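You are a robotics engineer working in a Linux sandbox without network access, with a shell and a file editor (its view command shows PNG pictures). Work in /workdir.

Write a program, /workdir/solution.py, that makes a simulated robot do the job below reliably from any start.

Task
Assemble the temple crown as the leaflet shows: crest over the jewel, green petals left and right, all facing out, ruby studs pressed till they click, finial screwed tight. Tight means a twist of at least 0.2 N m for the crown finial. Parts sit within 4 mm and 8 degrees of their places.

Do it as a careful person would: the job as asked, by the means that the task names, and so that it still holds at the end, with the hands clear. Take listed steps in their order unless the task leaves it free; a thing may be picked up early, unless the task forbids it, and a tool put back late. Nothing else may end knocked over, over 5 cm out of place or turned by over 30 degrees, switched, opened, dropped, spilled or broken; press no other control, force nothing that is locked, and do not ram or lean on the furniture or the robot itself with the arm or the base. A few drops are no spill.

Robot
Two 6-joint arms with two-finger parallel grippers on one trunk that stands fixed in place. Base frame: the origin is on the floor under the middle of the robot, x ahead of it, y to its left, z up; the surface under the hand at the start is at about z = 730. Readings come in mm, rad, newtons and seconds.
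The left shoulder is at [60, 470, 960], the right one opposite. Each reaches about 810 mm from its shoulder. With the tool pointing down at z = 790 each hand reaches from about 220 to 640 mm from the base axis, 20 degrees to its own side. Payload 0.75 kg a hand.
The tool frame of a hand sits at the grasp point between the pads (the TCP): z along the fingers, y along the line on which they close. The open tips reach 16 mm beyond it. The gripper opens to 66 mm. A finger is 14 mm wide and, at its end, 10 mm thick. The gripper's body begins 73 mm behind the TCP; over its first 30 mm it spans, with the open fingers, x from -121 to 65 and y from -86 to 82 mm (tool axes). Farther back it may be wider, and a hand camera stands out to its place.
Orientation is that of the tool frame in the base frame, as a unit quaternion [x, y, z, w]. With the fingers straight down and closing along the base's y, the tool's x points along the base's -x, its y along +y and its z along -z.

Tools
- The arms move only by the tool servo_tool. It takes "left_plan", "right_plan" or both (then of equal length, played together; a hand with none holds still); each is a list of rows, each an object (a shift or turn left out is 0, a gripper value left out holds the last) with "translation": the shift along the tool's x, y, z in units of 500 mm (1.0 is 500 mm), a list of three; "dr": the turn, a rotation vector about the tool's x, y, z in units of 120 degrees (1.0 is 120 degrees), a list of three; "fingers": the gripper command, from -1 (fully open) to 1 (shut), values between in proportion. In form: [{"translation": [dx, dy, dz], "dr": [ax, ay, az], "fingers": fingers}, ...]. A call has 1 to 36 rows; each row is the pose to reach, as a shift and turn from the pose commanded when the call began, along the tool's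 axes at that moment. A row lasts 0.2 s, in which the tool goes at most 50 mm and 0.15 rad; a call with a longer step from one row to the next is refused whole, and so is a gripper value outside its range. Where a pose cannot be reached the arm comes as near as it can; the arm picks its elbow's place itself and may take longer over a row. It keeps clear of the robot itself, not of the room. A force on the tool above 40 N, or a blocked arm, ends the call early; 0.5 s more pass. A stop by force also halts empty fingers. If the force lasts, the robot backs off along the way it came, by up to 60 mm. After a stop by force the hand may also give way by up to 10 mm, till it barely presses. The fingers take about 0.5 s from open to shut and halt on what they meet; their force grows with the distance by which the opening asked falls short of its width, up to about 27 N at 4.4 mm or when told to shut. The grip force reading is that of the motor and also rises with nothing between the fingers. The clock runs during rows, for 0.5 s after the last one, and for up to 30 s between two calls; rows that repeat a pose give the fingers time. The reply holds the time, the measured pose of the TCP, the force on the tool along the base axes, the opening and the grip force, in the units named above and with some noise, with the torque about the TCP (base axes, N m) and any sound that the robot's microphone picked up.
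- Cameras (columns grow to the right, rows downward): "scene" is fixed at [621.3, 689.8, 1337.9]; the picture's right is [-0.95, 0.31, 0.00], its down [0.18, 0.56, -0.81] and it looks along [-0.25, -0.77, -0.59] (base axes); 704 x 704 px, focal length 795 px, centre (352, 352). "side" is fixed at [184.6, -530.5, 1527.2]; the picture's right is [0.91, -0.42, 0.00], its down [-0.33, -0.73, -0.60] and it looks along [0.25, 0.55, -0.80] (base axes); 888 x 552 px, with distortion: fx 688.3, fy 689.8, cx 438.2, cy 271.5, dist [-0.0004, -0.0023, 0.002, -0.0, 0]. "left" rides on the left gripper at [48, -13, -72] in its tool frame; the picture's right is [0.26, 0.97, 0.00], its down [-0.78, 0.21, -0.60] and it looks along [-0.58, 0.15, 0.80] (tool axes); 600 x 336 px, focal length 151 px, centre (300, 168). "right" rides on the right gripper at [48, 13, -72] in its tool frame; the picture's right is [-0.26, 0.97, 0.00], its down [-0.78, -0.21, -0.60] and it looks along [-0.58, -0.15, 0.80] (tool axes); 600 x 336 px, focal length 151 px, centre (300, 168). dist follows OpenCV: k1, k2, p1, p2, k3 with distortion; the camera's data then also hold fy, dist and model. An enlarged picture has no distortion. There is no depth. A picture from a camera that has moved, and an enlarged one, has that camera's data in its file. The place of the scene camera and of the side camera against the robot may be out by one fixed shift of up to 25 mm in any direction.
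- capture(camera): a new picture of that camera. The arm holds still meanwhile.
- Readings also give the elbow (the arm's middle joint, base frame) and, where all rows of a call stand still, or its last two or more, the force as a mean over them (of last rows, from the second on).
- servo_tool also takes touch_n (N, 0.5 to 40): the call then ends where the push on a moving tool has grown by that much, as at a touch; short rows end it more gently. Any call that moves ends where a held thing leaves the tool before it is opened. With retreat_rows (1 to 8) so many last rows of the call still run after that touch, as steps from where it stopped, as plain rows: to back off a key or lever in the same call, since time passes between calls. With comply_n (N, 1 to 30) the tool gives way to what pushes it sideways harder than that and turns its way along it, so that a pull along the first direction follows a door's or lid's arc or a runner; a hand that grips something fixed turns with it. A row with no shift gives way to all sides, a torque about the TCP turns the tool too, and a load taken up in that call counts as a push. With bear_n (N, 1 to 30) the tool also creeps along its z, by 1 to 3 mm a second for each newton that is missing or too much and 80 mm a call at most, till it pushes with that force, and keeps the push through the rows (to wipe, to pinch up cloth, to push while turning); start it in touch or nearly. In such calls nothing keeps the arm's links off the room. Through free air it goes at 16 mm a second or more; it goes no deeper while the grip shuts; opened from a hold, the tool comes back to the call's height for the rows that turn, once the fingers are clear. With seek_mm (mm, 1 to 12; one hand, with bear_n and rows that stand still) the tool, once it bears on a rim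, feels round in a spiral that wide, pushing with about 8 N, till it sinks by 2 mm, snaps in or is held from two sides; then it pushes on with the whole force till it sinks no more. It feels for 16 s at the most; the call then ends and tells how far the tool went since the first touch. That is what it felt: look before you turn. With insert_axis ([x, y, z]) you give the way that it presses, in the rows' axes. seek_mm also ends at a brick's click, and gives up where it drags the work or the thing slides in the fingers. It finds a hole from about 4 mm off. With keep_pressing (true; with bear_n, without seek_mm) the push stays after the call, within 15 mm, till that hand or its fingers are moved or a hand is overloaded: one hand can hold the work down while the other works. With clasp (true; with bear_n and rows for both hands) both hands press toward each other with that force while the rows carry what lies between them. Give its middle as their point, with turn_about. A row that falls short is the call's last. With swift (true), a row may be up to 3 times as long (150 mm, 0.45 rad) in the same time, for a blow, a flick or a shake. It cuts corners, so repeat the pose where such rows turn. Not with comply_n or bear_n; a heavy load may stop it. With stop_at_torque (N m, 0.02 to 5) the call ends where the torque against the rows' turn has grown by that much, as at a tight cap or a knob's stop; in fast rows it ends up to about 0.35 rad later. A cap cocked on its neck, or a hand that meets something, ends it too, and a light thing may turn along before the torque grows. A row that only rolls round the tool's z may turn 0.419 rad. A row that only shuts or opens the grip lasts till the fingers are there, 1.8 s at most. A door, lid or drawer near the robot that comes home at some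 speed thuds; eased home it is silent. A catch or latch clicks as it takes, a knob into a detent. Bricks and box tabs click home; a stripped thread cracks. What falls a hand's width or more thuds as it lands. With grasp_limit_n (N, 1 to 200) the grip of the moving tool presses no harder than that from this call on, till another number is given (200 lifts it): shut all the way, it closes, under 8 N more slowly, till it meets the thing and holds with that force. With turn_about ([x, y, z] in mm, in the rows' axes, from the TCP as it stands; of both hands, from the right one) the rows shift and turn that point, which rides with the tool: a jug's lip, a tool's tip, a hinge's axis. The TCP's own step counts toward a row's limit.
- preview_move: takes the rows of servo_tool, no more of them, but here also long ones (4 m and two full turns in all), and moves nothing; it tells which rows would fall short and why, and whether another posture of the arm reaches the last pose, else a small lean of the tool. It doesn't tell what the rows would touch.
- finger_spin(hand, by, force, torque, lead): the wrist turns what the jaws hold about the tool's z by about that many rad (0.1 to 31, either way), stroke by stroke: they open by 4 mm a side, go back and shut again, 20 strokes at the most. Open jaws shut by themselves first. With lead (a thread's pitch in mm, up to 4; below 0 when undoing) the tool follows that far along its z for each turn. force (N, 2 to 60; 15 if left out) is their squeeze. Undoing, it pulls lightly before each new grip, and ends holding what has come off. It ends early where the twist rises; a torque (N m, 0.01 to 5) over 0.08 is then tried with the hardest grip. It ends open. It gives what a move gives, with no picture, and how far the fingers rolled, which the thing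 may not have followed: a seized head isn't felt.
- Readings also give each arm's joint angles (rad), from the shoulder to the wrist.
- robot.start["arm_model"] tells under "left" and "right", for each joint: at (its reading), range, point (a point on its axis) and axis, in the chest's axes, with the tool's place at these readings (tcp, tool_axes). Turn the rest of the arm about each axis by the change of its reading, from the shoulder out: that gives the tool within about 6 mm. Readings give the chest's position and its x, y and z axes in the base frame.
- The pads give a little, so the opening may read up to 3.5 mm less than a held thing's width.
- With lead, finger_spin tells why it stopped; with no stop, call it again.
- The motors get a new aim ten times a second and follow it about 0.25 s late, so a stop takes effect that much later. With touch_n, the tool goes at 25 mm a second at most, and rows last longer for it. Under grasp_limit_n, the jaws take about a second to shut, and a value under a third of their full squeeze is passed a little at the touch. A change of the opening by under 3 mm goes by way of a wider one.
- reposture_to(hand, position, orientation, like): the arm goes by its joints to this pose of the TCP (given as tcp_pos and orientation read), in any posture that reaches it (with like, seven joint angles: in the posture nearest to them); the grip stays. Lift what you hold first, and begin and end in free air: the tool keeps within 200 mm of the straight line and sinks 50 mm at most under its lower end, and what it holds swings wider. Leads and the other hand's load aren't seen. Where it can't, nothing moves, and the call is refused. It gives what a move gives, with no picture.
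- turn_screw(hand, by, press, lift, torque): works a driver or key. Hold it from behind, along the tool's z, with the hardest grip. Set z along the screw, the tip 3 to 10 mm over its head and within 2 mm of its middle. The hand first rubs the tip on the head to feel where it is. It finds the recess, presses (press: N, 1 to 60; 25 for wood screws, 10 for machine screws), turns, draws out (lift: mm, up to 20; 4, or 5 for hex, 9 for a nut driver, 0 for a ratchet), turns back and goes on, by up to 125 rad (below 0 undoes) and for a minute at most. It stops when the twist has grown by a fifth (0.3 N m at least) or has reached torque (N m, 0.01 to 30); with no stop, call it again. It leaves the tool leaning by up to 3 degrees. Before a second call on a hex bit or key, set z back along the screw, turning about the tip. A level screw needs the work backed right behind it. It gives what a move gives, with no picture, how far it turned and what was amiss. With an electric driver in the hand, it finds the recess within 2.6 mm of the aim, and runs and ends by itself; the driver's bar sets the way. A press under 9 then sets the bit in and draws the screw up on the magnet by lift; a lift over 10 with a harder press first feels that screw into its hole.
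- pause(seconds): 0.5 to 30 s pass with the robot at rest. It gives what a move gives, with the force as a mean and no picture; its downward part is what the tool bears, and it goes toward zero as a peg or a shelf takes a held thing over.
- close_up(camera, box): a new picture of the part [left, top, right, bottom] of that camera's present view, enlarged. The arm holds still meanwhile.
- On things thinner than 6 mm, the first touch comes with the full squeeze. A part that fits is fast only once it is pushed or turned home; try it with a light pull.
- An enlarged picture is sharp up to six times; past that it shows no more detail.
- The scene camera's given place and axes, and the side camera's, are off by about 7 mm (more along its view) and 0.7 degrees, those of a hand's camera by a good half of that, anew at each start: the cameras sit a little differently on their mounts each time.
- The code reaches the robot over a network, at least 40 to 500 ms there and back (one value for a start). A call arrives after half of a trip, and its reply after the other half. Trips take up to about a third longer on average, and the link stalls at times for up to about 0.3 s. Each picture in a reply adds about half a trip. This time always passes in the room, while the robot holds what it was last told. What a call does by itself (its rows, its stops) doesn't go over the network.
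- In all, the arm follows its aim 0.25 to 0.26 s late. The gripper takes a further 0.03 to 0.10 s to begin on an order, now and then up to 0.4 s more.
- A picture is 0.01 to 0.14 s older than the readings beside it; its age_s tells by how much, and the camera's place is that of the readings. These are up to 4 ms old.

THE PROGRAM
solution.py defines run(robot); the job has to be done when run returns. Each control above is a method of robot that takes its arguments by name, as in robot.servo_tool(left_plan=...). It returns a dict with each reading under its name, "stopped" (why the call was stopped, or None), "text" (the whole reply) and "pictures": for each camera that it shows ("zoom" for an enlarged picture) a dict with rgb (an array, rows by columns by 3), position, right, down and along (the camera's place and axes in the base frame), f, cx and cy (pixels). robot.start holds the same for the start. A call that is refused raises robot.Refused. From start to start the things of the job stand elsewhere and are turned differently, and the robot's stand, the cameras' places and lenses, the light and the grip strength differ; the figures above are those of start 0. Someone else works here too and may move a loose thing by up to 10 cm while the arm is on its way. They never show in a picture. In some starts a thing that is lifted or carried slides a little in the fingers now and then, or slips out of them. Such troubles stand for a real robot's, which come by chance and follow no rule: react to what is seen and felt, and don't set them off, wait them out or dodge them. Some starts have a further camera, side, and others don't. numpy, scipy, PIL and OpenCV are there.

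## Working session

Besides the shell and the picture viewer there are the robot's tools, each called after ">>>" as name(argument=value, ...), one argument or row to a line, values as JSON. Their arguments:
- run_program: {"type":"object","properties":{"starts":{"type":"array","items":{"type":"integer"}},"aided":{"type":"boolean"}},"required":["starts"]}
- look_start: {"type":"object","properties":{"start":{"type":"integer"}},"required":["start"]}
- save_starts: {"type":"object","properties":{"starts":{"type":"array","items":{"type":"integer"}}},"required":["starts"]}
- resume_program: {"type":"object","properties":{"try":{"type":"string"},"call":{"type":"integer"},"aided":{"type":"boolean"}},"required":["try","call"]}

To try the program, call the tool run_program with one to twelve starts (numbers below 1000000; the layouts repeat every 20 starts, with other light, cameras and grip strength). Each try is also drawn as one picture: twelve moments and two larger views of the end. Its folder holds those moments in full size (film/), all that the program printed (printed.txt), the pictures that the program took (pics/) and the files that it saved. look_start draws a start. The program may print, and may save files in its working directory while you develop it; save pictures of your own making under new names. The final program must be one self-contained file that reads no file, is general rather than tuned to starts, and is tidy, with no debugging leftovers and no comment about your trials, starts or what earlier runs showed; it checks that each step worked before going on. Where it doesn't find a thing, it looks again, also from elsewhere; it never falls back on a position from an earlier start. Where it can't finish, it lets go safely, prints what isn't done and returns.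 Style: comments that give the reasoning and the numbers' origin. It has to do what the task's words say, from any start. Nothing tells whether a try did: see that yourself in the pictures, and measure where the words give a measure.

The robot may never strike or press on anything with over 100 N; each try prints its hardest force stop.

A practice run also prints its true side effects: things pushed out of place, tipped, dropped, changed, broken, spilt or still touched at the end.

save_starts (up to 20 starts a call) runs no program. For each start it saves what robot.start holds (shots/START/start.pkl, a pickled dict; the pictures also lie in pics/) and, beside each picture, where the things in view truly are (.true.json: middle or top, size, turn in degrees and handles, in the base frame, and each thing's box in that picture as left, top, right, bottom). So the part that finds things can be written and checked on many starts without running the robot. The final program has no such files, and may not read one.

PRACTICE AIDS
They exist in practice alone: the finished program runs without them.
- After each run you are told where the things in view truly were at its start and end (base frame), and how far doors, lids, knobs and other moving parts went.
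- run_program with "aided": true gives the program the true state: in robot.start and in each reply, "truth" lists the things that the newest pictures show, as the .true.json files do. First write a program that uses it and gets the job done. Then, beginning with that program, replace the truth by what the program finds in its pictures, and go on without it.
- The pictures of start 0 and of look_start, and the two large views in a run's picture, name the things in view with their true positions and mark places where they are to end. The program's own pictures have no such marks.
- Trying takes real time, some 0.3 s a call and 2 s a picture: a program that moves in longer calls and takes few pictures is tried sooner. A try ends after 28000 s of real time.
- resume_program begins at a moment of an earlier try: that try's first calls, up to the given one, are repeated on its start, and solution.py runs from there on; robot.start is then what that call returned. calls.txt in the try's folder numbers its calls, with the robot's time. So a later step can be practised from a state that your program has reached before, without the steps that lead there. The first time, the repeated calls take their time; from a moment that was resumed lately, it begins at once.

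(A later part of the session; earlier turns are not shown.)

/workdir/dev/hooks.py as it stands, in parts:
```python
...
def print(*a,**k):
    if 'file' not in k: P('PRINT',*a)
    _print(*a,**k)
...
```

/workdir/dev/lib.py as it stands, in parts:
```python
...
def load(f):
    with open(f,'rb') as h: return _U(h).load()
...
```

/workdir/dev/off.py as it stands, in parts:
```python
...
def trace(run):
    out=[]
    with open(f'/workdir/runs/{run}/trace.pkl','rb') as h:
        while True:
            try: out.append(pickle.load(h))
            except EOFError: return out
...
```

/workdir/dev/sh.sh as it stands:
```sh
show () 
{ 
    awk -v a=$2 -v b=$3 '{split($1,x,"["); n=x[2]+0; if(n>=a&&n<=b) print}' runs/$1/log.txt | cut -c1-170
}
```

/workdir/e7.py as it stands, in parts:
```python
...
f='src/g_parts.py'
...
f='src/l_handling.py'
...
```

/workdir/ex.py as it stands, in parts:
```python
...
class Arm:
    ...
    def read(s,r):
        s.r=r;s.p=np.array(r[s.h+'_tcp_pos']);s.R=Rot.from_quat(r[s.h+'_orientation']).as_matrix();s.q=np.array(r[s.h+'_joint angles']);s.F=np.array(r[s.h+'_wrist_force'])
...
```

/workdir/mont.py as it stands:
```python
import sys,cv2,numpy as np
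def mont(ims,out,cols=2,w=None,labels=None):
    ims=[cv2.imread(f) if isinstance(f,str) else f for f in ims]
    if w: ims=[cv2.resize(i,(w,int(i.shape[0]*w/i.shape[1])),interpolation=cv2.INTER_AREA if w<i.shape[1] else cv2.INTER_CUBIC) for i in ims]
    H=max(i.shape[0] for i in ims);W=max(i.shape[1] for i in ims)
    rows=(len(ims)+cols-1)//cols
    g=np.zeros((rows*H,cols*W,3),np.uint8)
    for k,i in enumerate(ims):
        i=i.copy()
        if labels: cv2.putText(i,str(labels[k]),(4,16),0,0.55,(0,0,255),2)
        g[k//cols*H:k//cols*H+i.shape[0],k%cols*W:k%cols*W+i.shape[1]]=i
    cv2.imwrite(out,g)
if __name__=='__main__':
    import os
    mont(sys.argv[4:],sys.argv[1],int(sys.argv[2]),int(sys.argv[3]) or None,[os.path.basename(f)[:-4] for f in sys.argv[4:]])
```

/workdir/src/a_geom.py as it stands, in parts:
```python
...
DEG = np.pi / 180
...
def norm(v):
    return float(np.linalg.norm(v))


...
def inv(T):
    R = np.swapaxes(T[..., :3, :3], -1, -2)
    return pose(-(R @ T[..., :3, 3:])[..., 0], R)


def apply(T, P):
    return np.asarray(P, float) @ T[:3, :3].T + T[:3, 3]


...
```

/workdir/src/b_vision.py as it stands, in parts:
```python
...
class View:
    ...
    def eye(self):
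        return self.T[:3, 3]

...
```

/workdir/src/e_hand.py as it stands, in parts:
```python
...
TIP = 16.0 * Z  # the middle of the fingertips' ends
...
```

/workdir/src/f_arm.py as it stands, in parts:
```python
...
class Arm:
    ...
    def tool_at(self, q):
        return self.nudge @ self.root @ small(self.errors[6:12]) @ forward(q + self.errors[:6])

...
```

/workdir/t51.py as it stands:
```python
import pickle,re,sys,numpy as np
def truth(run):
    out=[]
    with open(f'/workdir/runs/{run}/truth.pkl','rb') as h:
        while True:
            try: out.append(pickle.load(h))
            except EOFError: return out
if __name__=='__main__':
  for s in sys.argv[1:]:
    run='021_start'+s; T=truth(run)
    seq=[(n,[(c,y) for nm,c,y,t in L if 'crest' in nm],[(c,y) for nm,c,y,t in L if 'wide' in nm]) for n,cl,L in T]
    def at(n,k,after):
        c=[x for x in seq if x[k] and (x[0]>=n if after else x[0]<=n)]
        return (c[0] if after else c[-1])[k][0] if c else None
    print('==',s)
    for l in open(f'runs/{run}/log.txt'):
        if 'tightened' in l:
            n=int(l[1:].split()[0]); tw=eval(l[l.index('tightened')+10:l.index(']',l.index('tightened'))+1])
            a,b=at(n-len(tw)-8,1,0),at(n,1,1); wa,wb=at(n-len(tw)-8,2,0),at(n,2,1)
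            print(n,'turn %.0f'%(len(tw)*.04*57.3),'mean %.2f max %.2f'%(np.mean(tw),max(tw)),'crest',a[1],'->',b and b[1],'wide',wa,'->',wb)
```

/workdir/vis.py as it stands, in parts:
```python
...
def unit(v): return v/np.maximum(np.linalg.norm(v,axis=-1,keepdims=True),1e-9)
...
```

```bash
cd /workdir; cat > t53.py <<'E'
exec(open('/workdir/dev/off.py').read())
from t51 import truth as tru
import glob,re
def carries(run):
    cks=sorted(int(f.split('_')[-1][:-4]) for f in glob.glob(f'/workdir/runs/{run}/ck_*.pkl'))
    job=load(f'/workdir/runs/{run}/ck_{cks[-1]}.pkl'); arms={a.side:a for a in job.arms}
    for a in job.arms: a.nudge=np.eye(4)
    TR={n:L for n,c,L in tru(run)}; cur={}; out=[]
    for e in trace(run):
        s=e['side']; A=arms[s]
        if 'grip' in e['by'] and 'take' in e['by']:
            if s in cur: out.append(cur.pop(s))
            cur[s]=dict(n=e['n'],w=e['w'],rows=[],side=s)
        if s in cur:
            c=cur[s]
            if abs(e['w']-c['w'])>4: out.append(cur.pop(s)); c['end']=e['by'],e['w']; continue
            T=A.tool_at(e['q']); L=TR.get(e['n'],[])
            near=[(norm(np.array(x[1])-job.o-apply(T,TIP)),x) for x in L if 'name' not in c or x[0]==c['name']]
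            if near and min(d for d,x in near)<45:
                x=min(near,key=lambda p:p[0])[1]; c['name']=x[0]
                c['rows'].append((e['n'],apply(inv(T),np.array(x[1])-job.o),x[3],e['by'][:3],e['w'],np.arccos(-T[2,2])/DEG))
    return out
for s in sys.argv[1:]:
    print('==',s)
    for c in carries(s):
        r=c['rows']
        for a,b in zip(r,r[1:]):
            if ('swing' in b[3] or 'lift' in b[3] or b[0]-a[0]>1) and (norm(a[1]-b[1])>3.2 or abs(abs(a[2]-b[2])-abs(a[5]-b[5]))>5 and abs(a[2]-b[2])>5):
                print(' ',c['name'],c['side'],c['n'],'at',b[0],b[3][1:],a[1],'->',b[1],'tilt',a[2],b[2],'lean %.0f %.0f'%(a[5],b[5]),'w',a[4],b[4])
E
python3 t53.py 021_start{22,23,24,26,27,29,31,32,33,36,37,38} 2>&1 | cut -c1-170 | head -70
```

```text
== 021_start22
== 021_start23
== 021_start24
== 021_start26
== 021_start27
== 021_start29
== 021_start31
== 021_start32
== 021_start33
== 021_start36
== 021_start37
== 021_start38
```

```bash
cd /workdir; python3 - <<'E'
exec(open('/workdir/dev/off.py').read())
import collections
print(collections.Counter(tuple(e['by']) for e in trace('021_start37')).most_common(30))
E
```

```text
[(('steer', 'descend', 'g'), 494), (('roll', 'turn_on', 'tighten'), 223), (('follow', 'glide', 'lift'), 150), (('roll', 'turn_on', 'stroke'), 114), (('follow', 'glide', 'sink'), 100), (('follow', 'swing', 'travel'), 94), (('follow', 'grip', 'g'), 92), (('roll', 'screw_down', 'try_to_mount'), 25), (('bear', 'screw_down', 'try_to_mount'), 24), (('roll', 'stroke', 'screw_down'), 24), (('relax', 'stroke', 'screw_down'), 24), (('relax', 'let_go', 'put'), 20), (('bear', 'put', 'try_to_mount'), 19), (('bear', 'tighten', 'stroke'), 18), (('bear', 'put', 'fetch'), 2), (('bear', 'enter', 'insert'), 2), (('descend', 'g', 'enter'), 1),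 (('bear', 'put', 'set_down'), 1), (('bear', 'start_thread', 'try_to_mount'), 1), (('roll', 'stroke', 'start_thread'), 1), (('relax', 'stroke', 'start_thread'), 1)]
```

```bash
cd /workdir; sed -i "s/if 'grip' in e\['by'\] and 'take' in e\['by'\]:/if 'grip' in e['by'] and s not in cur and last.get(s,66)-e['w']>5:/; s/cur={}; out=\[\]/cur={}; out=[]; last={}/; s/^        if s in cur:$/        last[s]=e['w']\n        if s in cur:/" t53.py; python3 t53.py 021_start{22,23,24,26,27,29,31,32,33,36,37,38} 2>&1 | cut -c1-170 | head -70
```

```text
== 021_start22
  green petal right 320 at 323 ['swing', 'travel'] [ 8.7 -0.  27.9] -> [11.2 -0.4 31.2] tilt 1 2 lean 31 30 w 2.6 2.6
  ruby stud right 520 at 542 ['descend', 'g'] [-5.6 28.  43.9] -> [-7.  29.3 36.7] tilt 0 0 lean 20 23 w 11.1 11.1
  ruby stud left 689 at 690 ['glide', 'lift'] [ 6.   0.1 17.4] -> [ 3.4 -0.1 18.9] tilt 0 17 lean 45 45 w 11.0 11.0
  ruby stud left 838 at 842 ['swing', 'travel'] [-6.3 -0.3 18.2] -> [-7.5  0.3 18.7] tilt 79 1 lean 26 53 w 11.2 11.2
  small tier left 969 at 972 ['swing', 'travel'] [ 1.6  0.1 12.4] -> [ 1.2  0.6 12.2] tilt 180 0 lean 44 135 w 37.8 37.8
== 021_start23
  ruby stud right 630 at 645 ['descend', 'g'] [-2.6 27.5 44.9] -> [-6.8 29.7 45.9] tilt 0 0 lean 29 19 w 11.3 11.3
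  ruby stud right 630 at 649 ['descend', 'g'] [-7.1 28.7 43.4] -> [-10.8  26.8  36.7] tilt 0 0 lean 19 18 w 11.3 11.3
  small tier left 886 at 898 ['descend', 'g'] [ 0.5 -0.3 55.2] -> [ 0.   1.1 50.2] tilt 0 0 lean 1 1 w 24.2 24.2
== 021_start24
  ruby stud left 453 at 454 ['glide', 'lift'] [ 3.1 -0.4 17.7] -> [ 2.1  0.4 17.4] tilt 0 9 lean 30 30 w 10.9 10.9
  ruby stud right 621 at 633 ['glide', 'lift'] [-4.8 -0.9 26.6] -> [-10.9   0.9  44.5] tilt 0 0 lean 23 23 w 0.0 0.0
  ruby stud right 647 at 658 ['descend', 'g'] [ 1.7 28.4 46.6] -> [-5.8 29.2 37.5] tilt 0 0 lean 31 29 w 11.1 11.1
  small tier right 1001 at 1009 ['descend', 'g'] [ 1.7 -1.5 54.8] -> [ 0.5  0.2 48.4] tilt 0 0 lean 1 1 w 24.5 24.5
== 021_start26
  gold crest right 99 at 100 ['glide', 'lift'] [-6.2  0.1 26.2] -> [-8.4 -0.8 31.9] tilt 0 1 lean 22 21 w 2.6 3.0
  green petal right 344 at 347 ['swing', 'travel'] [10.8  0.3 26.2] -> [11.5  0.  29.5] tilt 1 2 lean 38 38 w 3.0 3.0
  ruby stud right 565 at 576 ['descend', 'g'] [ 4.6 29.6 46.8] -> [-1.1 28.9 40.2] tilt 0 0 lean 38 34 w 10.8 10.8
  small tier left 879 at 891 ['descend', 'g'] [-1.6 -0.3 56.7] -> [-2.1 -0.6 49.9] tilt 0 0 lean 1 1 w 24.3 24.3
== 021_start27
  ruby stud right 580 at 591 ['descend', 'g'] [-12.3  28.6  41.8] -> [-13.1  30.2  35.5] tilt 0 0 lean 15 15 w 11.1 11.1
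  wide tier right 620 at 632 ['descend', 'g'] [-16.3   6.1  53.5] -> [-22.6   4.1  48.4] tilt 0 0 lean 24 22 w 11.4 11.4
  small tier left 815 at 828 ['descend', 'g'] [ 1.6  1.  56.4] -> [ 1.3  0.4 50.8] tilt 0 0 lean 1 1 w 24.7 24.7
== 021_start29
  ruby stud right 544 at 561 ['descend', 'g'] [ 5.8 30.1 44.4] -> [ 1.7 30.9 46.5] tilt 0 0 lean 30 22 w 11.1 11.1
  ruby stud right 544 at 565 ['descend', 'g'] [-0.6 29.8 41.7] -> [-2.1 32.  37.4] tilt 0 0 lean 21 21 w 11.1 11.1
  ruby stud left 686 at 697 ['descend', 'g'] [ -5.9 -30.9  43. ] -> [ -5.9 -30.   34.6] tilt 0 0 lean 15 14 w 11.1 11.1
  small tier left 867 at 878 ['descend', 'g'] [-0.3 -0.4 57.1] -> [-0.5 -0.7 49.2] tilt 0 0 lean 1 1 w 24.4 24.4
== 021_start31
  ruby stud right 611 at 622 ['descend', 'g'] [ 1.  28.4 44.7] -> [-5.1 29.5 38. ] tilt 0 0 lean 30 26 w 11.1 11.1
  small tier left 853 at 864 ['descend', 'g'] [ 0.4  0.8 56.8] -> [ 1.4 -0.2 50.8] tilt 0 0 lean 1 2 w 24.7 24.7
== 021_start32
  red petal right 149 at 152 ['swing', 'travel'] [-8.8  0.7 29.1] -> [-10.1  -0.3  33.4] tilt 0 1 lean 30 29 w 2.9 2.9
  ruby stud right 490 at 500 ['descend', 'g'] [-13.6  28.9  43.2] -> [-15.   29.5  35.5] tilt 0 0 lean 15 15 w 11.4 11.4
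  ruby stud left 670 at 671 ['glide', 'lift'] [ 6.5  1.1 15.4] -> [ 6.1  1.2 16.7] tilt 2 11 lean 45 44 w 11.0 10.9
  small tier right 875 at 886 ['descend', 'g'] [-0.3  1.2 57.5] -> [-1.1  0.8 52.3] tilt 0 0 lean 1 1 w 24.6 24.6
== 021_start33
  green petal right 349 at 352 ['swing', 'travel'] [ 9.9  0.6 27.6] -> [12.9  0.4 29.2] tilt 1 1 lean 31 30 w 2.9 2.9
  ruby stud right 557 at 573 ['descend', 'g'] [ 1.1 28.9 44.5] -> [-4.3 28.9 49.2] tilt 0 0 lean 29 18 w 10.9 10.9
  ruby stud right 557 at 577 ['descend', 'g'] [-5.7 29.  45.5] -> [-9.7 29.2 38.7] tilt 0 0 lean 18 18 w 10.9 10.9
  ruby stud left 675 at 691 ['descend', 'g'] [ -5.  -24.1  46.8] -> [ -8.  -26.2  48.6] tilt 0 0 lean 30 20 w 11.3 11.3
  ruby stud left 675 at 695 ['descend', 'g'] [-1.9 30.  42. ] -> [-12.5 -24.7  37.2] tilt 0 0 lean 20 20 w 11.3 11.3
  round tier left 725 at 727 ['glide', 'lift'] [-0.1  1.3  7.7] -> [-0.9  0.6 19.3] tilt 1 4 lean 6 6 w 53.3 54.6
  beaded ring left 794 at 797 ['swing', 'travel'] [-0.7 -1.1 13.2] -> [ 0.4  0.3 16.3] tilt 1 1 lean 6 7 w 40.8 40.1
== 021_start36
  wide tier left 466 at 470 ['swing', 'travel'] [ 9.6  0.5 28.9] -> [13.  -0.7 34.6] tilt 1 2 lean 29 29 w 40.1 39.9
  ruby stud right 599 at 613 ['descend', 'g'] [-0.2 28.3 45.4] -> [-8.  25.5 49.2] tilt 0 0 lean 29 21 w 11.3 11.3
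  ruby stud right 599 at 617 ['descend', 'g'] [-8.8 25.5 47.9] -> [-14.4  24.3  39.1] tilt 0 0 lean 21 20 w 11.3 11.3
  ruby stud left 721 at 732 ['descend', 'g'] [ -4.5 -24.   46.8] -> [-12.2 -24.6  38.8] tilt 0 0 lean 30 24 w 11.1 11.1
  small tier left 842 at 846 ['swing', 'travel'] [ 0.8  0.5 13.3] -> [ 1.4  0.4 13.9] tilt 180 1 lean 46 134 w 37.7 37.9
  small tier right 858 at 866 ['swing', 'travel'] [-0.6  0.9  9.4] -> [ 0.3  0.6 13.8] tilt 8 2 lean 25 14 w 37.7 37.7
  small tier left 910 at 922 ['descend', 'g'] [-0.3 -0.6 58.8] -> [-0.3 -0.4 52.8] tilt 0 0 lean 1 1 w 24.4 24.4
== 021_start37
  ruby stud right 511 at 522 ['descend', 'g'] [ 2.3 28.1 44.7] -> [-0.3 30.6 38.4] tilt 0 0 lean 30 30 w 11.1 11.1
  ruby stud left 628 at 629 ['glide', 'lift'] [ 4.  -0.7 17.4] -> [ 2.9 -0.5 18.8] tilt 0 12 lean 45 44 w 11.1 11.1
  ruby stud left 628 at 649 ['swing', 'travel'] [ 3.7 -0.2 18.5] -> [ 3.6  0.1 17.9] tilt 20 6 lean 47 21 w 11.1 11.1
  small tier left 854 at 857 ['swing', 'travel'] [-1.1  0.5  7.6] -> [0.2 0.1 9.1] tilt 36 4 lean 14 23 w 37.8 37.7
  small tier right 942 at 952 ['descend', 'g'] [ 1.1 -0.  57.5] -> [ 1.  -0.1 48.8] tilt 0 0 lean 0 1 w 24.6 24.6
== 021_start38
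```

```bash
cd /workdir; source dev/sh.sh; show 021_start22 566 860 | grep -v -E "checkpoint|fit base|fit wide" | cut -c1-140
```

```text
[570 943]   descend [ 0.5  0.1 17.9] -> [-2.3 -1.6 -3.6] in 4 turn [-0.4  0.2 -0.4]
[577 951]   descend [-0.7 -0.2 13.7] -> [-2.3  0.4 -3.8] in 5 turn [-0.8 -0.2  0.4]
[583 957]   descend [-3.  -0.  11.5] -> [-2.  -1.4 -0.5] in 5 turn [-0.8  0.2 -0.8]
[590 964]   descend [-0.9 -0.6 17. ] -> [-2.2  0.1 -2.1] in 5 turn [-0.7  0.3 -0.5]
[592 967] PRINT Trouble with the ruby stud: the right hand doesn't get to its grip.
[593 968] == ruby stud [180.   0.  12.] -> [ 30.3 -19.9  74. ] R 3.7 lean 30
[602 979]   descend [-0.5 -0.8 16.1] -> [-1.7 -1.  -2.1] in 2 turn [-0.7 -0.1 -0.7]
[609 986]   descend [ 0.2  1.2 14.9] -> [ 0.2 -0.1 -0.4] in 5 turn [-0.   0.1  0.1]
[610 987]   grip 0 w 11.0 f 33.3 moved [0.5 0.3 0.3]
[621 1001]   fit ruby stud 3 v 173 0.76 [-1.7  1.5  0.3] [3.9 6.  0.1]
[621 1001]   fit ruby stud 3 v 179 0.77 [-1.7  1.5  0.3] [4.  6.1 0. ]
[628 1022]   descend [-3.2  0.4 21.5] -> [ 0. -0.  7.] in 7 turn [-0.3 -0.5 -0.7]
[630 1023]   sink to 3 True [-0.3  0.2  2.2] in 2 F [2.8, 2.0, 1.7]
[631 1024]   sink to 1 True [-0.9 -0.3  1.2] in 1 F [-4.2, -2.8, 3.3]
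[632 1025]    !! servo_tool None ['heard: snap']
[632 1025]    press 3 [-0.7  0.   0.5] F [3.6, 2.3, 5.1] w 11.0
[634 1028]   grip 20.0 w 20.0 f 0.0 moved [ 0.3  0.3 -0.1]
[640 1032] DONE ruby stud truth [] model [421.4 -45.9 822.3] base [ 1.6 -2.2] -1.9 cpu 261
[640 1032] == ruby stud [130.  50.  12.] -> [30.4 13.1 74.2] L 11.2 lean 45
[651 1061]   descend [ 0.1  1.  13.1] -> [-0.   0.2  0.4] in 3 turn [ 0.3 -0.8  1. ]
[652 1063]   grip 0 w 11.0 f 32.6 moved [-0.2 -0.9  0.4]
[662 1074]   fit ruby stud 2 v 88 0.74 [-1.3 -2.6  0.6] [-5.1  3.4 -0. ]
[662 1074]   fit ruby stud 2 v 28 0.44 [ -5.6 -10.2  11.7] [-37.7  24.5   0.7]
[667 1084]   descend [-1.5 -2.5 22. ] -> [-0.9  0.1  6.7] in 5 turn [0.9 0.5 0.3]
[668 1085]   sink to 3 True [-1.9  0.1  3.3] in 1 F [-3.4, 4.0, 1.6]
[670 1087]   sink to 1 True [-2.2  1.1  0.7] in 2 F [-4.9, 5.3, 2.9]
[671 1088]    !! servo_tool None ['heard: snap']
[671 1088]    press 3 [-1.4  1.3 -0.1] F [-5.1, 4.9, 5.8] w 11.0
[673 1091]   grip 20.0 w 20.2 f 0.1 moved [0. 0. 0.]
[677 1094] DONE ruby stud truth [([422.0, -12.0, 822.0], -139.0, 0)] model [422.  -12.6 822. ] base [ 1.5 -3.3] -1.7 cpu 274
[677 1094] == ruby stud [180.  50.  12.] -> [ 1.  29.2 73.8] L 2.7 lean 45
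[688 1112]   descend [-1.   0.4 12.5] -> [ 0.6 -0.   0.4] in 3 turn [ 0.6 -0.6  0.7]
[689 1113]   grip 0 w 11.0 f 33.1 moved [-0.9 -0.4 -0.6]
[698 1124]   fit ruby stud 2 v 54 0.52 [-0.1  1.9  0.4] [1.1 0.4 0.1]
[698 1124]   fit ruby stud 2 v 56 0.46 [ 0.5 -6.8 -6.3] [26.4 -2.6 -1.3]
[702 1134]   descend [-0.7  1.2 22.3] -> [-0.1  0.3  8. ] in 4 turn [ 1.1 -0.6  0.7]
[706 1138]   sink to 3 False [ 0.9 -2.4  6.8] in 4 F [-2.3, 3.8, 8.4]
[707 1139]    nudge 5 [ 0.7 -0.3  5.4] F [0.1, 0.3, 8.2] w 11.0
[716 1148]   descend [ 1.1 -0.4 18. ] -> [0.6 1.3 7.3] in 7 turn [ 0.5 -0.4 -0.8]
[720 1151]   sink to 3 False [ 0.3 -0.2  4.8] in 4 F [-0.9, 1.9, 8.8]
[721 1152]    nudge 5 [ 0.2  5.  -0.2] F [0.8, 0.4, 5.7] w 11.0
[721 1152]   sink to 1 True [ 0.2  5.  -0.2] in 0 F [0.8, 0.4, 5.7]
[722 1154]    press 3 [ 0.   5.2 -1.5] F [-1.3, 2.9, 8.0] w 11.0
[728 1160]   grip 20.0 w 20.1 f 0.0 moved [-0.  -0.3  0.1]
[733 1164]   verdict ruby stud 107 0.39
[738 1181]   verdict ruby stud 165 0.37
[738 1181] PRINT Trouble with the ruby stud: the ruby stud hasn't stayed in its place.
[745 1207]   verdict ruby stud 254 0.42
[758 1264] identify [ 1.7 -3.  44.7] 3 rubyv:105/0.45
[778 1319] identify [ 1.7 -3.  44.7] 3 rubyv:83/0.40
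[786 1353] PRINT Trouble with the ruby stud: the ruby stud is nowhere to be seen.
[792 1368]   verdict ruby stud 183 0.46
[806 1416] identify [ 1.8 -3.1 44.8] 3 rubyv:53/0.37
[826 1473] identify [ 1.8 -3.1 44.8] 3 rubyv:218/0.63
[826 1473] == ruby stud [ 1.5 26.1 79.7] -> [ 1.3 29.8 74.1] L 7.5 lean -52
[830 1491]   fit ruby stud 1 v 114 0.69 [-0.1 -0.5  0. ] [ 2.9  0.1 -4.6]
[833 1495]   fit ruby stud 1 v 130 0.76 [ 0.3  0.3 -0.2] [2.8 0.  2.3]
[837 1500]   descend [ 1.3 -1.  19.9] -> [ 0.5 -0.1  0.5] in 4 turn [ 0.8 -0.4  0.1]
[838 1501]   grip 0 w 11.2 f 32.9 moved [-1.2  0.9 -0.3]
[847 1516]   fit ruby stud 1 v 69 0.84 [0.1 0.1 2.6] [-2.5 -0.2 -0.1]
[847 1516]   fit ruby stud 1 v 70 0.85 [0.1 0.1 2.7] [-2.9 -0.3 -0.1]
[853 1526]   descend [-0.4  0.  25. ] -> [ 0.8 -0.5  8.6] in 6 turn [0.4 0.3 0.5]
[856 1529]    !! servo_tool None ['heard: snap']
[856 1529]   sink to 3 True [-0.4 -0.2  2.7] in 3 F [0.9, 2.7, 5.2]
[857 1530]   sink to 1 False [-0.2 -0.3  2.6] in 1 F [-2.7, 5.2, 6.8]
[858 1531]    press 3 [-0.3  0.1  2.6] F [-1.3, 0.2, 7.4] w 11.2
[860 1533]   grip 20.2 w 19.9 f 0.0 moved [ 0.7 -0.3  0.4]
```

```bash
cd /workdir; source dev/sh.sh; show 021_start22 1040 1320 | grep -v -E "checkpoint|fit base|fit wide" | cut -c1-140 | awk 'NR<22 || NR>48'; tail -22 runs/021_start22/log.txt | cut -c1-150
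```

```text
[1043 1858]   fit finial 1 v 138 0.66 [-0.1  0.1  0.2] [-0.1 -0.4  0.2]
[1043 1858]   fit finial 1 v 141 0.67 [-0.1  0.1  0.2] [-0.1 -0.3  0.2]
[1046 1863]   descend [ 0.8  2.2 14.9] -> [-0.6  1.7 -0.4] in 3 turn [0.  0.1 0.3]
[1046 1863]   sink to 1 True [-0.6  1.7 -0.4] in 0 F [-1.9, 8.2, 2.4]
[1047 1864]    press 3 [-0.2  1.  -0.6] F [-1.1, 4.5, 5.3] w 24.4
[1049 1866]   grip 33.4 w 32.9 f 0.1 moved [ 0.7 -1.1  2.7]
[1052 1870] == finial [ -94. -100.    0.] -> [  1.8  -3.3 164. ] R 0.9 lean 0
[1056 1884]   fit finial 1 v 0 0.0 [6. 0. 0.] [0. 0. 0.]
[1056 1884] PRINT Trouble with the finial: the finial isn't where it should be.
[1069 1925] identify [  2. -95.   0.] 2 finial^:415/0.74 finialv:120/0.31
[1069 1925] == finial [  1.2 -96.9   0.5] -> [ -94. -100.    0.] R 7.8 lean -15
[1072 1937]   fit finial 1 v 220 0.77 [ 0.5 -0.6  0.5] [-1.4  0.   1. ]
[1076 1942]   fit finial 1 v 204 0.75 [ 0.2 -0.3 -0.2] [-0.3 -0.  -1. ]
[1080 1946]   descend [ 0.3 -0.3 25.9] -> [-0.6 -0.2  0.4] in 4 turn [0.4 0.5 0.1]
[1081 1948]   grip 0 w 24.2 f 33.3 moved [ 0.2  0.5 -0.3]
[1090 1964]   fit finial 1 v 161 0.67 [ 0.7 -0.5  0.7] [-0.4 -0.7  0.3]
[1090 1964]   fit finial 1 v 159 0.67 [ 0.8 -0.5  0.9] [-0.4 -0.6 -0.2]
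[1092 1968]    !! servo_tool None ["right hand out of reach, approached as far as the arm can: row 1 (row 1: the arm would meet the robot's 
[1093 1969]    !! servo_tool None ["right hand out of reach, approached as far as the arm can: row 1 (row 1: the arm would meet the robot's 
[1094 1970]    !! servo_tool None ["right hand out of reach, approached as far as the arm can: row 1 (row 1: the arm would meet the robot's 
[1095 1971]    !! servo_tool None ["right hand out of reach, approached as far as the arm can: row 1 (row 1: the arm would meet the robot's 
[1123 2000]    !! servo_tool None ["right hand out of reach, approached as far as the arm can: row 2 (row 2: the arm would meet the robot's 
[1124 2001]    !! servo_tool None ["right hand out of reach, approached as far as the arm can: row 2 (row 2: the arm would meet the robot's 
[1125 2002]    !! servo_tool None ["right hand out of reach, approached as far as the arm can: row 2 (row 2: the arm would meet the robot's 
[1126 2004]    !! servo_tool None ["right hand out of reach, approached as far as the arm can: row 2 (row 2: the arm would meet the robot's 
[1127 2005]    !! servo_tool None ["right hand out of reach, approached as far as the arm can: row 2 (row 2: the arm would meet the robot's 
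[1128 2006]    !! servo_tool None ["right hand out of reach, approached as far as the arm can: row 2 (row 2: the arm would meet the robot's 
[1129 2007]    !! servo_tool None ["right hand out of reach, approached as far as the arm can: row 2 (row 2: the arm would meet the robot's 
[1130 2008]    !! servo_tool None ["right hand out of reach, approached as far as the arm can: row 1 (row 1: the arm would meet the robot's 
[1131 2009]    !! servo_tool None ["right hand out of reach, approached as far as the arm can: row 1 (row 1: the arm would meet the robot's 
[1132 2010]    !! servo_tool None ["right hand out of reach, approached as far as the arm can: row 2 (row 2: the arm would meet the robot's 
[1133 2011]    !! servo_tool None ["right hand out of reach, approached as far as the arm can: row 1 (row 1: the arm would meet the robot's 
[1134 2012]    !! servo_tool None ["right hand out of reach, approached as far as the arm can: row 2 (row 2: the arm would meet the robot's 
[1135 2013]    !! servo_tool None ["right hand out of reach, approached as far as the arm can: row 2 (row 2: the arm would meet the robot's 
[1136 2014]    !! servo_tool None ["right hand out of reach, approached as far as the arm can: row 2 (row 2: the arm would meet the robot's 
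[1137 2015]    !! servo_tool None ["right hand out of reach, approached as far as the arm can: row 1 (row 1: the arm would meet the robot's 
[1138 2016]    !! servo_tool None ["right hand out of reach, approached as far as the arm can: row 1 (row 1: the arm would meet the robot's 
[1139 2017]    !! servo_tool None ["right hand out of reach, approached as far as the arm can: row 1 (row 1: the arm would meet the robot's 
[1140 2018]    !! servo_tool None ["right hand out of reach, approached as far as the arm can: row 1 (row 1: the arm would meet the robot's 
[1141 2019]    !! servo_tool None ["right hand out of reach, approached as far as the arm can: row 1 (row 1: the arm would meet the robot's 
[1142 2020]    !! servo_tool None ["right hand out of reach, approached as far as the arm can: row 2 (row 2: the arm would meet the robot's 
[1143 2021]    !! servo_tool None ["right hand out of reach, approached as far as the arm can: row 2 (row 2: the arm would meet the robot's 
[1144 2022]    !! servo_tool None ["right hand out of reach, approached as far as the arm can: row 1 (row 1: the arm would meet the robot's 
[1172 2069]    !! servo_tool None ['right hand out of reach, approached as far as the arm can: row 5 (row 5: joint 2 at its end (1 is at the
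[1173 2071]    !! servo_tool None ['right hand out of reach, approached as far as the arm can: row 4 (row 4: joint 2 at its end (1 is at the
[1174 2072]    !! servo_tool None ['right hand out of reach, approached as far as the arm can: row 3 (row 3: joint 2 at its end (1 is at the
[1175 2074]    !! servo_tool None ['right hand out of reach, approached as far as the arm can: row 5 (row 5: joint 2 at its end (1 is at the
[1176 2075]    !! servo_tool None ['right hand out of reach, approached as far as the arm can: row 4 (row 4: joint 2 at its end (1 is at the
[1177 2077]    !! servo_tool None ['right hand out of reach, approached as far as the arm can: row 4 (row 4: the arm is stretched; short by 
[1178 2078]    !! servo_tool None ['right hand out of reach, approached as far as the arm can: row 4 (row 4: the arm is stretched; short by 
[1179 2080]    !! servo_tool None ['right hand out of reach, approached as far as the arm can: row 5 (row 5: the arm is stretched; short by 
[1179 2080]   sink to 1 False [111.7 342.6 185.6] in 60 F [0.5, -0.1, -0.7]
[1180 2081]    !! servo_tool None ['right hand out of reach, approached as far as the arm can: row 1 (row 1: the arm is stretched; short by 
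[1180 2081]    press 6 [111.8 342.7 186.1] F [-0.3, 0.1, -0.9] w 24.2
[1181 2082]    !! servo_tool None ['right hand out of reach, approached as far as the arm can: row 1 (row 1: the arm is stretched; short by 
[1240 2185]   sink to 1 False [141.5 376.  308. ] in 60 F [-3.8, -2.7, 4.4]
[1241 2186]    press 9 [139.  347.7 216.4] F [6.2, 10.5, -3.9] w 24.3
[1242 2188]    !! servo_tool None ['right hand out of reach, approached as far as the arm can: row 3 (row 3: joint 2 at its end (1 is at the
[1301 2291]   sink to 1 False [ 97.7 237.2 495.5] in 60 F [-3.1, -8.4, -0.9]
[1302 2292]    !! servo_tool None ['right hand out of reach, approached as far as the arm can: row 3 (row 3: joint 2 at its end (1 is at the
[1302 2292]    press 12 [100.6 245.7 507.8] F [-0.9, -3.5, -0.1] w 24.3
[1302 2292] PRINT Trouble with the finial: the finial doesn't go down to its seat.
[1303 2295]    !! servo_tool None ['right hand out of reach, approached as far as the arm can: row 2 (row 2: the arm is stretched; short by 
[1304 2296]    !! servo_tool None ['right hand out of reach, approached as far as the arm can: row 1 (row 1: joint 2 at its end (1 is at the
[1306 2297]    !! servo_tool None ['right hand out of reach, approached as far as the arm can: row 1 (row 1: joint 2 at its end (1 is at the
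[1307 2298]    !! servo_tool None ['right hand out of reach, approached as far as the arm can: row 1 (row 1: joint 2 at its end (1 is at the
[1309 2301]    !! servo_tool None ['right hand out of reach, approached as far as the arm can: row 5 (row 5: joint 2, 3, 4 at its end (1 is 
[1312 2314] PRINT Not finished: row 10 steps farther than a row can; nothing moved.  Still to be put on: finial, halo.
[1312 2314] CRASH Traceback (most recent call last):
    ~~~~~~^^
  File "solution.py", line 2227, in free_hands
    arm.relax()
    ~~~~~~~~~^^
  File "solution.py", line 929, in relax
    self.send([self.goal + self.sag] * 2)
    ~~~~~~~~~^^^^^^^^^^^^^^^^^^^^^^^^^^^^
  File "solution.py", line 2447, in send
    q0=s.q.copy(); a0=s.aim.copy(); r=_send(s,aims,**o)
                                      ~~~~~^^^^^^^^^^^^
  File "solution.py", line 791, in send
    self.take(self.robot.servo_tool(**{self.side + "_plan": plan}, **options))
              ~~~~~~~~~~~~~~~~~~~~~^^^^^^^^^^^^^^^^^^^^^^^^^^^^^^^^^^^^^^^^^^
  File "solution.py", line 2317, in g
    r=f(**a); s.n+=1; s.last=r
    return self._answer()
           ~~~~~~~~~~~~^^
Refused: row 11 steps farther than a row can; nothing moved
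```

```bash
cd /workdir; grep -m3 "out of reach" runs/021_start22/log.txt | cut -c1-420; grep -l "out of reach" runs/02*/log.txt; cat > t54.py <<'E'
exec(open('/workdir/dev/off.py').read())
from t51 import truth as tru
import glob,re
rows=[]
for run in sys.argv[1:]:
    cks=sorted(int(f.split('_')[-1][:-4]) for f in glob.glob(f'/workdir/runs/{run}/ck_*.pkl'))
    job=load(f'/workdir/runs/{run}/ck_{cks[-1]}.pkl'); arms={a.side:a for a in job.arms}
    TR={n:L for n,c,L in tru(run)}; tr=trace(run)
    for e0,e,e1 in zip(tr,tr[1:],tr[2:]):
        if 'grip' in e0['by'] and 'lift' in e['by'] and 10<e['w']<12.5:
            A=arms[e['side']]; T0=A.tool_at(e0['q']); T1=A.tool_at(e['q']); d=apply(T1,TIP)-apply(T0,TIP)
            x=unit(T0[:3,0]*[1,1,0]); y=T0[:3,1]
            L=[t for t in TR.get(e1['n']+1,[]) if 'stud' in t[0] and t[1][2]>770 and norm(np.array(t[1])-job.o-apply(A.tool_at(tr[tr.index(e1)+1]['q']) if 0 else T1,TIP))<60]
            L=[t for t in TR.get(e['n'],[]) if 'stud' in t[0] and norm(np.array(t[1])-job.o-apply(T1,TIP))<12]
            if L: rows.append((e['side'][0],np.arccos(-T0[2,2])/DEG,L[0][3],d@x,d@y,d[2],(e['q']-e['q0'])*1e3,(e['aims'][-1]-e['a0']-e['q']+e['q0'])*1e3,e0['q'],run[-2:],e['n']))
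for r in sorted(rows,key=lambda r:(r[0],r[2])): print(r[0],'lean %2.0f tilt %2d dx %5.1f dy %5.1f dz %5.1f'%r[1:6],'dq',np.round(r[6]).astype(int),'lost',np.round(r[7]).astype(int),'q',r[8],r[9],r[10])
E
python3 t54.py 021_start{22,23,24,26,27,29,31,32,33,36,37} | cut -c1-170
```

```text
[1092 1968]    !! servo_tool None ["right hand out of reach, approached as far as the arm can: row 1 (row 1: the arm would meet the robot's body; short by 5.0 mm and 0.0 rad)"]
[1093 1969]    !! servo_tool None ["right hand out of reach, approached as far as the arm can: row 1 (row 1: the arm would meet the robot's body; short by 4.0 mm and 0.0 rad)"]
[1094 1970]    !! servo_tool None ["right hand out of reach, approached as far as the arm can: row 1 (row 1: the arm would meet the robot's body; short by 4.0 mm and 0.0 rad)"]
runs/021_start22/log.txt
l lean  8 tilt  0 dx   1.0 dy   0.5 dz  14.7 dq [  0 -25  -6   1  36  -2] lost [  0 -27   0  -2  -2   2] q [-0.8  0.9  1.1  0.   1.  -0.1] 23 505
l lean 15 tilt  0 dx  -0.7 dy   0.5 dz  15.6 dq [  0 -21 -10   2  31   2] lost [  0 -27 -12  -3   5   7] q [-0.8  1.1  0.7  0.   1.  -0.1] 24 775
l lean 15 tilt  0 dx  -0.6 dy   0.1 dz  14.4 dq [  1 -19 -15  -1  39   3] lost [ -1 -32  -6   1  -2  -2] q [-0.7  0.9  1.1  0.1  0.8  0. ] 26 476
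l lean 23 tilt  0 dx  -0.2 dy  -0.0 dz  14.2 dq [ -1 -25  -4   0  30   1] lost [  0 -29 -15  -4   7   7] q [-0.7  0.9  1.2  0.1  0.7 -0.1] 27 658
l lean  7 tilt  0 dx  -1.4 dy  -0.2 dz  15.1 dq [  1 -22 -13  -3  33   3] lost [ -1 -30  -9   3   4  -2] q [-0.8  0.9  1.1  0.   1.  -0.1] 29 473
l lean 15 tilt  0 dx  -2.6 dy   0.4 dz  17.3 dq [  1 -25 -11  -4  29  -1] lost [ -1 -27  -9   5   4  -8] q [-0.8  0.9  1.1  0.   0.8  0.1] 29 597
l lean 15 tilt  0 dx   0.6 dy   0.2 dz  12.4 dq [  2 -21  -3  -6  27   9] lost [ -2 -30  -2   6   6  -9] q [-0.7  0.9  1.   0.   0.9  0. ] 31 690
l lean 15 tilt  0 dx  -2.2 dy  -0.3 dz  16.8 dq [  0 -24 -18  -1  42  -1] lost [  0 -30  -2  -3  -4   3] q [-0.8  0.8  1.3  0.   0.8 -0.1] 33 487
l lean 15 tilt  0 dx  -3.0 dy  -0.6 dz  17.0 dq [ -1 -17 -26  -3  41   2] lost [  1 -33   4   2  -4  -2] q [-0.7  0.9  1.   0.   0.9 -0. ] 33 639
l lean 15 tilt  0 dx  -0.7 dy   0.7 dz  14.9 dq [ -1 -26  -1   5  22   2] lost [  1 -26 -20  -5  14  -1] q [-0.7  0.9  1.1 -0.   0.9 -0. ] 36 683
l lean 15 tilt  0 dx  -0.7 dy   0.3 dz  16.1 dq [  0 -28   2  -1  19   2] lost [  0 -20 -11   0  14  -1] q [-0.8  1.1  0.7  0.1  1.1 -0. ] 37 591
l lean 30 tilt  0 dx  -2.1 dy   1.2 dz  16.3 dq [  0 -23 -13  19  31 -25] lost [  0 -31  -3  -4   2   2] q [-0.7  0.9  1.1 -0.2  0.6  0.6] 37 679
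l lean 15 tilt  1 dx  -2.2 dy   0.5 dz  17.3 dq [ -2 -25 -12   6  31   2] lost [  1 -27  -8  -6   5  -2] q [-0.7  0.9  1.1  0.1  0.9 -0.1] 23 722
l lean 23 tilt  1 dx   1.0 dy   0.2 dz  13.5 dq [ -1 -19 -14   1  44   0] lost [  1 -33  -5  -5 -10  10] q [-0.8  1.   1.   0.   0.8 -0.1] 24 515
l lean 15 tilt  1 dx  -3.5 dy   1.0 dz  17.8 dq [  0 -20 -19   0  26  -7] lost [ -1 -28  -5   0  10  -2] q [-0.8  1.1  0.8  0.   1.   0.1] 26 654
l lean 37 tilt  1 dx  -0.6 dy  -0.4 dz  13.9 dq [  0 -25  -1 -24  21  30] lost [ 0 -8  5 -7  5 11] q [-0.8  0.9  1.2  0.7  0.5 -1.1] 26 701
l lean 15 tilt  1 dx  -0.6 dy   0.4 dz  16.7 dq [  0 -20 -21  -1  49  -2] lost [  0 -31   1   1 -13   1] q [-0.9  0.9  1.1  0.1  0.9 -0. ] 27 505
l lean 15 tilt  1 dx   1.9 dy   0.4 dz  15.6 dq [ -1 -29   0   7  36   2] lost [  1 -23  -5  -7  -2  -1] q [-0.7  0.9  1.1  0.   0.8  0. ] 29 644
l lean  7 tilt  1 dx   1.7 dy   0.2 dz  11.1 dq [  1 -17  -7  -2  35   2] lost [ -1 -34   2   2   0  -3] q [-0.8  0.9  1.1  0.   1.   0.2] 31 487
l lean 15 tilt  1 dx   1.8 dy  -0.5 dz  13.3 dq [ -2 -25  -3   2  37  -7] lost [  2 -29  -1  -6   1   9] q [-0.8  0.8  1.3  0.   0.8 -0.1] 36 523
l lean 45 tilt  2 dx   0.2 dy  -0.2 dz  12.5 dq [  0 -26   1  55  18 -59] lost [  0 -33   6  -2   0  -6] q [-0.7  0.9  1.3 -1.1  0.4  1.5] 22 653
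l lean 15 tilt  2 dx  -0.6 dy   1.3 dz  14.2 dq [  1 -24  -7   5  32   5] lost [ -1 -30   3  -6   3  -3] q [-0.8  0.8  1.3  0.1  0.8 -0.2] 27 462
l lean 15 tilt  3 dx  -0.8 dy   0.5 dz  15.1 dq [ -1 -23  -9   4  32   1] lost [  1 -29 -11  -4   1  -2] q [-0.8  0.9  1.1  0.1  0.9  0. ] 23 542
l lean 38 tilt  5 dx   0.6 dy  -1.1 dz  10.4 dq [ -1 -21   2   7  24 -11] lost [  1 -35   2   7   6 -12] q [-0.7  1.   1.1 -0.3  0.4  0.4] 24 731
l lean 15 tilt  5 dx   2.0 dy   0.2 dz  12.4 dq [  0 -22  -2   0  33   1] lost [  0 -29  -2   0   3  -1] q [-0.8  0.9  1.   0.   0.9  0.1] 31 535
l lean 30 tilt  9 dx   0.8 dy  -0.9 dz  13.2 dq [  0 -24  -5  12  37 -20] lost [  0 -31 -11   1  -4  -3] q [-0.7  0.9  1.1 -0.3  0.6  0.5] 24 454
l lean 45 tilt 11 dx   2.8 dy   1.4 dz   9.5 dq [  1 -27  11 -37  26  47] lost [ -1 -31  16  15  -8 -20] q [-0.9  1.2  0.8  0.7  0.6 -1. ] 32 671
l lean 45 tilt 12 dx   2.7 dy   2.7 dz   9.3 dq [  1 -29  19 -28  14  27] lost [ -2 -29   5 -14   4  17] q [-0.9  1.   1.1  0.9  0.5 -1.1] 37 629
l lean 45 tilt 17 dx   4.1 dy   0.9 dz   9.2 dq [ -3 -29  19 -34  18  40] lost [  2 -29   5  -7   0  14] q [-0.8  1.   1.1  0.9  0.5 -1.2] 22 690
l lean 26 tilt 79 dx   1.3 dy  -1.4 dz   6.8 dq [ -1 -12  -5  12  23 -17] lost [  1 -27  -2  -2  -2   3] q [-0.8  0.7  1.4 -0.4  0.8  0.9] 22 839
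r lean 15 tilt  0 dx   1.1 dy  -0.8 dz  13.6 dq [  0 -27   4  -2  24   0] lost [  0 -25 -24   2  13   0] q [ 0.7  0.9  1.1 -0.   0.9  0.1] 22 446
r lean 15 tilt  0 dx   0.0 dy   0.4 dz  13.7 dq [  0 -15 -18   1  39   3] lost [  0 -34  -5  -2  -3   6] q [ 0.8  1.1  0.8  0.   1.  -0.1] 22 482
r lean 15 tilt  0 dx  -0.6 dy  -0.2 dz  14.4 dq [ -1 -26   0   0  21   0] lost [  0 -26  -4  -4  12   9] q [ 0.8  0.9  1.1  0.1  0.9 -0.1] 23 587
r lean 15 tilt  0 dx  -2.6 dy   0.4 dz  14.3 dq [  0 -14 -24   2  37  -1] lost [  0 -38   3  -2  -1   1] q [0.7 1.  1.  0.  1.  0.1] 24 552
r lean 15 tilt  0 dx  -2.6 dy  -0.1 dz  17.1 dq [  0 -13 -31   2  39   1] lost [  0 -36   8  -5  -4   8] q [ 0.7  1.1  0.6  0.1  1.1 -0.1] 24 589
r lean  7 tilt  0 dx  -1.2 dy  -0.5 dz  16.3 dq [  1 -22 -12  -4  31   3] lost [ -1 -27 -11   4   5  -2] q [ 0.8  1.   0.8  0.   1.1 -0.1] 27 544
r lean 15 tilt  0 dx  -0.1 dy  -0.4 dz  15.2 dq [  0 -22 -13  -2  40  -2] lost [  0 -30  -7   1  -7   3] q [ 0.8  0.9  1.1 -0.   0.9 -0. ] 31 575
r lean  7 tilt  0 dx  -2.5 dy  -0.3 dz  17.1 dq [  1 -27  -8  -3  25   2] lost [ -1 -25 -13   3  11  -2] q [ 0.6  0.9  1.1 -0.   1.  -0.1] 32 418
r lean 15 tilt  0 dx  -2.0 dy  -0.4 dz  14.9 dq [  0 -16 -23  -1  40   4] lost [  0 -36   3  -1  -4   7] q [ 0.7  0.9  1.1  0.   0.9 -0.2] 32 456
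r lean  8 tilt  0 dx  -1.4 dy  -0.6 dz  16.4 dq [  0 -20 -19   1  41  -1] lost [  1 -31  -3  -2  -4   1] q [ 0.7  0.9  1.1 -0.   1.  -0. ] 32 629
r lean 15 tilt  0 dx   0.5 dy  -0.4 dz  13.2 dq [ -1 -15 -16   2  38   0] lost [  1 -33  -7  -2  -2   0] q [ 0.9  1.1  0.7 -0.   1.1  0.1] 33 602
r lean 15 tilt  0 dx  -0.6 dy  -0.2 dz  14.9 dq [  0 -21 -11   1  35   0] lost [  0 -30  -9  -1   1   1] q [ 0.8  0.9  1.1  0.   0.9 -0. ] 36 564
r lean 15 tilt  0 dx  -0.1 dy  -0.5 dz  16.2 dq [  0 -30   1  -3  25   1] lost [  0 -22 -22   3  11  -1] q [0.7 0.9 1.1 0.  0.9 0. ] 37 434
r lean 15 tilt  1 dx  -0.9 dy  -0.4 dz  15.1 dq [ -1 -21 -13   2  35   9] lost [  1 -31  -8  -3   1   0] q [ 0.8  0.9  1.1 -0.   0.9 -0. ] 33 525
r lean 22 tilt  1 dx  -3.0 dy  -0.3 dz  16.2 dq [ -1 -25  -3   3  14  -1] lost [  1 -27 -15  -3  21   2] q [0.9 1.  0.9 0.  0.9 0. ] 36 646
r lean 15 tilt  1 dx  -4.1 dy  -1.1 dz  19.0 dq [  0 -16 -31  -6  38   6] lost [  0 -33   9   5  -2   4] q [ 0.7  1.1  0.8  0.1  1.  -0.1] 37 469
r lean 15 tilt  2 dx  -0.5 dy  -0.6 dz  14.6 dq [  0 -16 -22  -2  48   2] lost [  0 -35   2   1 -11  -1] q [ 0.8  0.9  1.1  0.   0.9 -0.1] 29 510
r lean 14 tilt  3 dx   1.6 dy  -0.3 dz  11.3 dq [  1 -12 -17  -4  41   3] lost [ -1 -37  10   4  -9  -4] q [ 0.8  1.1  0.7 -0.   1.1  0.1] 26 521
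r lean 24 tilt  3 dx  -0.3 dy  -0.6 dz  16.2 dq [  0 -24 -11  -8  39  12] lost [ 0 -5 -7  0 -5  3] q [ 0.7  1.   1.   0.1  0.7 -0.4] 32 591
```

```bash
cd /workdir; for s in 22 23 24 26 27 29 31 32 33 36 37; do echo $s $(grep "DONE wide" runs/021_start$s/log.txt | cut -c1-140); done; awk '/== wide tier/{f=1} f{print} /DONE wide/{exit}' runs/021_start29/log.txt | cut -c1-140; grep identify runs/021_start29/log.txt | head -8; python3 - <<'E'
from t51 import truth
for s in (29,):
    last=None
    for n,c,L in truth(f'021_start{s}'):
        w=[(x[1],x[2],x[3]) for x in L if 'wide' in x[0]]
        if w and (last is None or abs(w[0][1]-last)>2): print(n,w); last=w[0][1]
E
```

```text
22 [433 716] DONE wide tier truth [([394.0, -28.0, 809.0], -90.0, 0)] model [394. -28.4 809. ] base [ 1.7 -2.5] -1.6 cpu 154
23 [488 840] DONE wide tier truth [([341.0, 21.0, 809.0], -31.0, 0)] model [341.5 20.1 809.1] base [-0.6 -3.6] -1.3 cpu 159
24 [435 744] DONE wide tier truth [([392.0, -27.0, 809.0], 151.0, 0)] model [391.9 -27.7 808.4] base [-0.5 -1.4] -0.7 cpu 176
26 [464 725] DONE wide tier truth [([391.0, 22.0, 809.0], 30.0, 0)] model [390.7 21.8 809. ] base [-1. -1.9] 0.4 cpu 166
27 [442 701] DONE wide tier truth [([344.0, 23.0, 809.0], 30.0, 0)] model [344.2 23. 809.1] base [ 2.6 -1.3] -2.0 cpu 166
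29 [460 792] DONE wide tier truth [([342.0, 23.0, 809.0], 125.0, 0)] model [342.2 22.5 809.1] base [ 0.1 -1.4] -0.5 cpu 153
31 [466 855] DONE wide tier truth [([340.0, 22.0, 809.0], -150.0, 0)] model [340.3 21.9 808.8] base [-1.1 -2.4] 0.0 cpu 155
32 [405 723] DONE wide tier truth [([396.0, -78.0, 809.0], -30.0, 0)] model [395.7 -77.9 809.3] base [ 3.6 -1.7] -3.0 cpu 158
33 [474 756] DONE wide tier truth [([341.0, 25.0, 809.0], -150.0, 0)] model [340.8 24.4 809. ] base [-0.9 0.4] -0.2 cpu 164
36 [511 926] DONE wide tier truth [([339.0, 24.0, 809.0], -151.0, 0)] model [338.8 23.9 809.2] base [-2.8 0.3] -0.5 cpu 185
37 [421 693] DONE wide tier truth [([392.0, -27.0, 809.0], -90.0, 0)] model [392.5 -26.4 809.4] base [-0.2 -0.1] 0.2 cpu 148
[412 718] == wide tier [ 20.5 193.3  -0.8] -> [ 0.  -0.7 35.3] L 0.6 lean 30
[416 731]   fit wide tier 1 v 335 0.8 [0.2 0.3 1.2] [-0.5  0.  -5.6]
[420 736]   fit wide tier 1 v 324 0.78 [ 0.  -0.3 -0.1] [ 0.   0.1 -7.2]
[424 740]   descend [ 0.6 -0.5 22. ] -> [-0.5 -0.2  0.2] in 4 turn [ 0.1  0.1 -0.2]
[425 742]   grip 0 w 39.8 f 31.4 moved [ 0.3 -0.1  0. ]
[433 754]   fit base 2 v 232 0.74 [ 0.1  0.2 -0.2] [ 0.  -0.1 -0.4]
[433 754]   fit wide tier 2 v 525 0.72 [ 0.7 -0.1 -0.5] [-0.1 -0.1  0.7]
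[433 754]   fit wide tier 2 v 525 0.72 [ 0.7 -0.1 -0.5] [-0.1 -0.1  0.7]
[438 763]   descend [  1.3  -0.4 149.8] -> [  0.    0.2 135.8] in 5 turn [ 0.3 -0.5  0.1]
[441 766]   sink to 131.0 True [  0.3  -0.5 130.5] in 3 F [0.1, -1.7, 0.2]
[453 785]   sink to 1 True [ 0.8 -1.2  1. ] in 12 F [0.4, -0.2, 3.4]
[454 786]    press 3 [ 0.9 -1.2  0.9] F [0.6, -1.4, 5.5] w 39.8
[456 788]   grip 48.8 w 48.9 f 0.0 moved [-0.3 -0.1  0.1]
[460 792]   fit base 2 v 1687 0.63 [-0.  -0.7  0.7] [0.1 0.1 0.4]
[460 792]   fit wide tier 2 v 596 0.77 [ 0.1 -0.3  0.3] [ -0.    0.  -24.4]
[460 792]   verdict wide tier 600 0.78
[460 792] DONE wide tier truth [([342.0, 23.0, 809.0], 125.0, 0)] model [342.2  22.5 809.1] base [ 0.1 -1.4] -0.5 cpu 153
[94 226] identify [-43. 330.   0.] 3 round^:604/0.89 roundv:527/0.78 smallv:259/0.50 beaded^:253/0.49
[99 254] identify [ -5.5 212.5   0. ] 3 wide^:1049/0.78 finialv:258/0.42 finial^:351/0.40 beaded^:168/0.37
[104 272] identify [197.  277.5   0. ] 3 small^:405/0.84 smallv:314/0.61 beaded^:267/0.53 finial^:299/0.36
[110 298] identify [104.5 347.5   0. ] 3 beaded^:494/0.96 finialv:130/0.20 finial^:148/0.17
[115 318] identify [194.5 165.    0. ] 3 finial^:654/0.77 finialv:176/0.26
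[773 1268] identify [ 44.5 335.    0. ] 3 beaded^:495/0.97
1 [([362.0, 217.0, 773.0], -7.0, 0)]
428 [([344.0, 27.0, 976.0], 126.0, 0)]
664 [([342.0, 23.0, 809.0], 123.0, 0)]
1102 [([340.0, 24.0, 809.0], 120.0, 0)]
```

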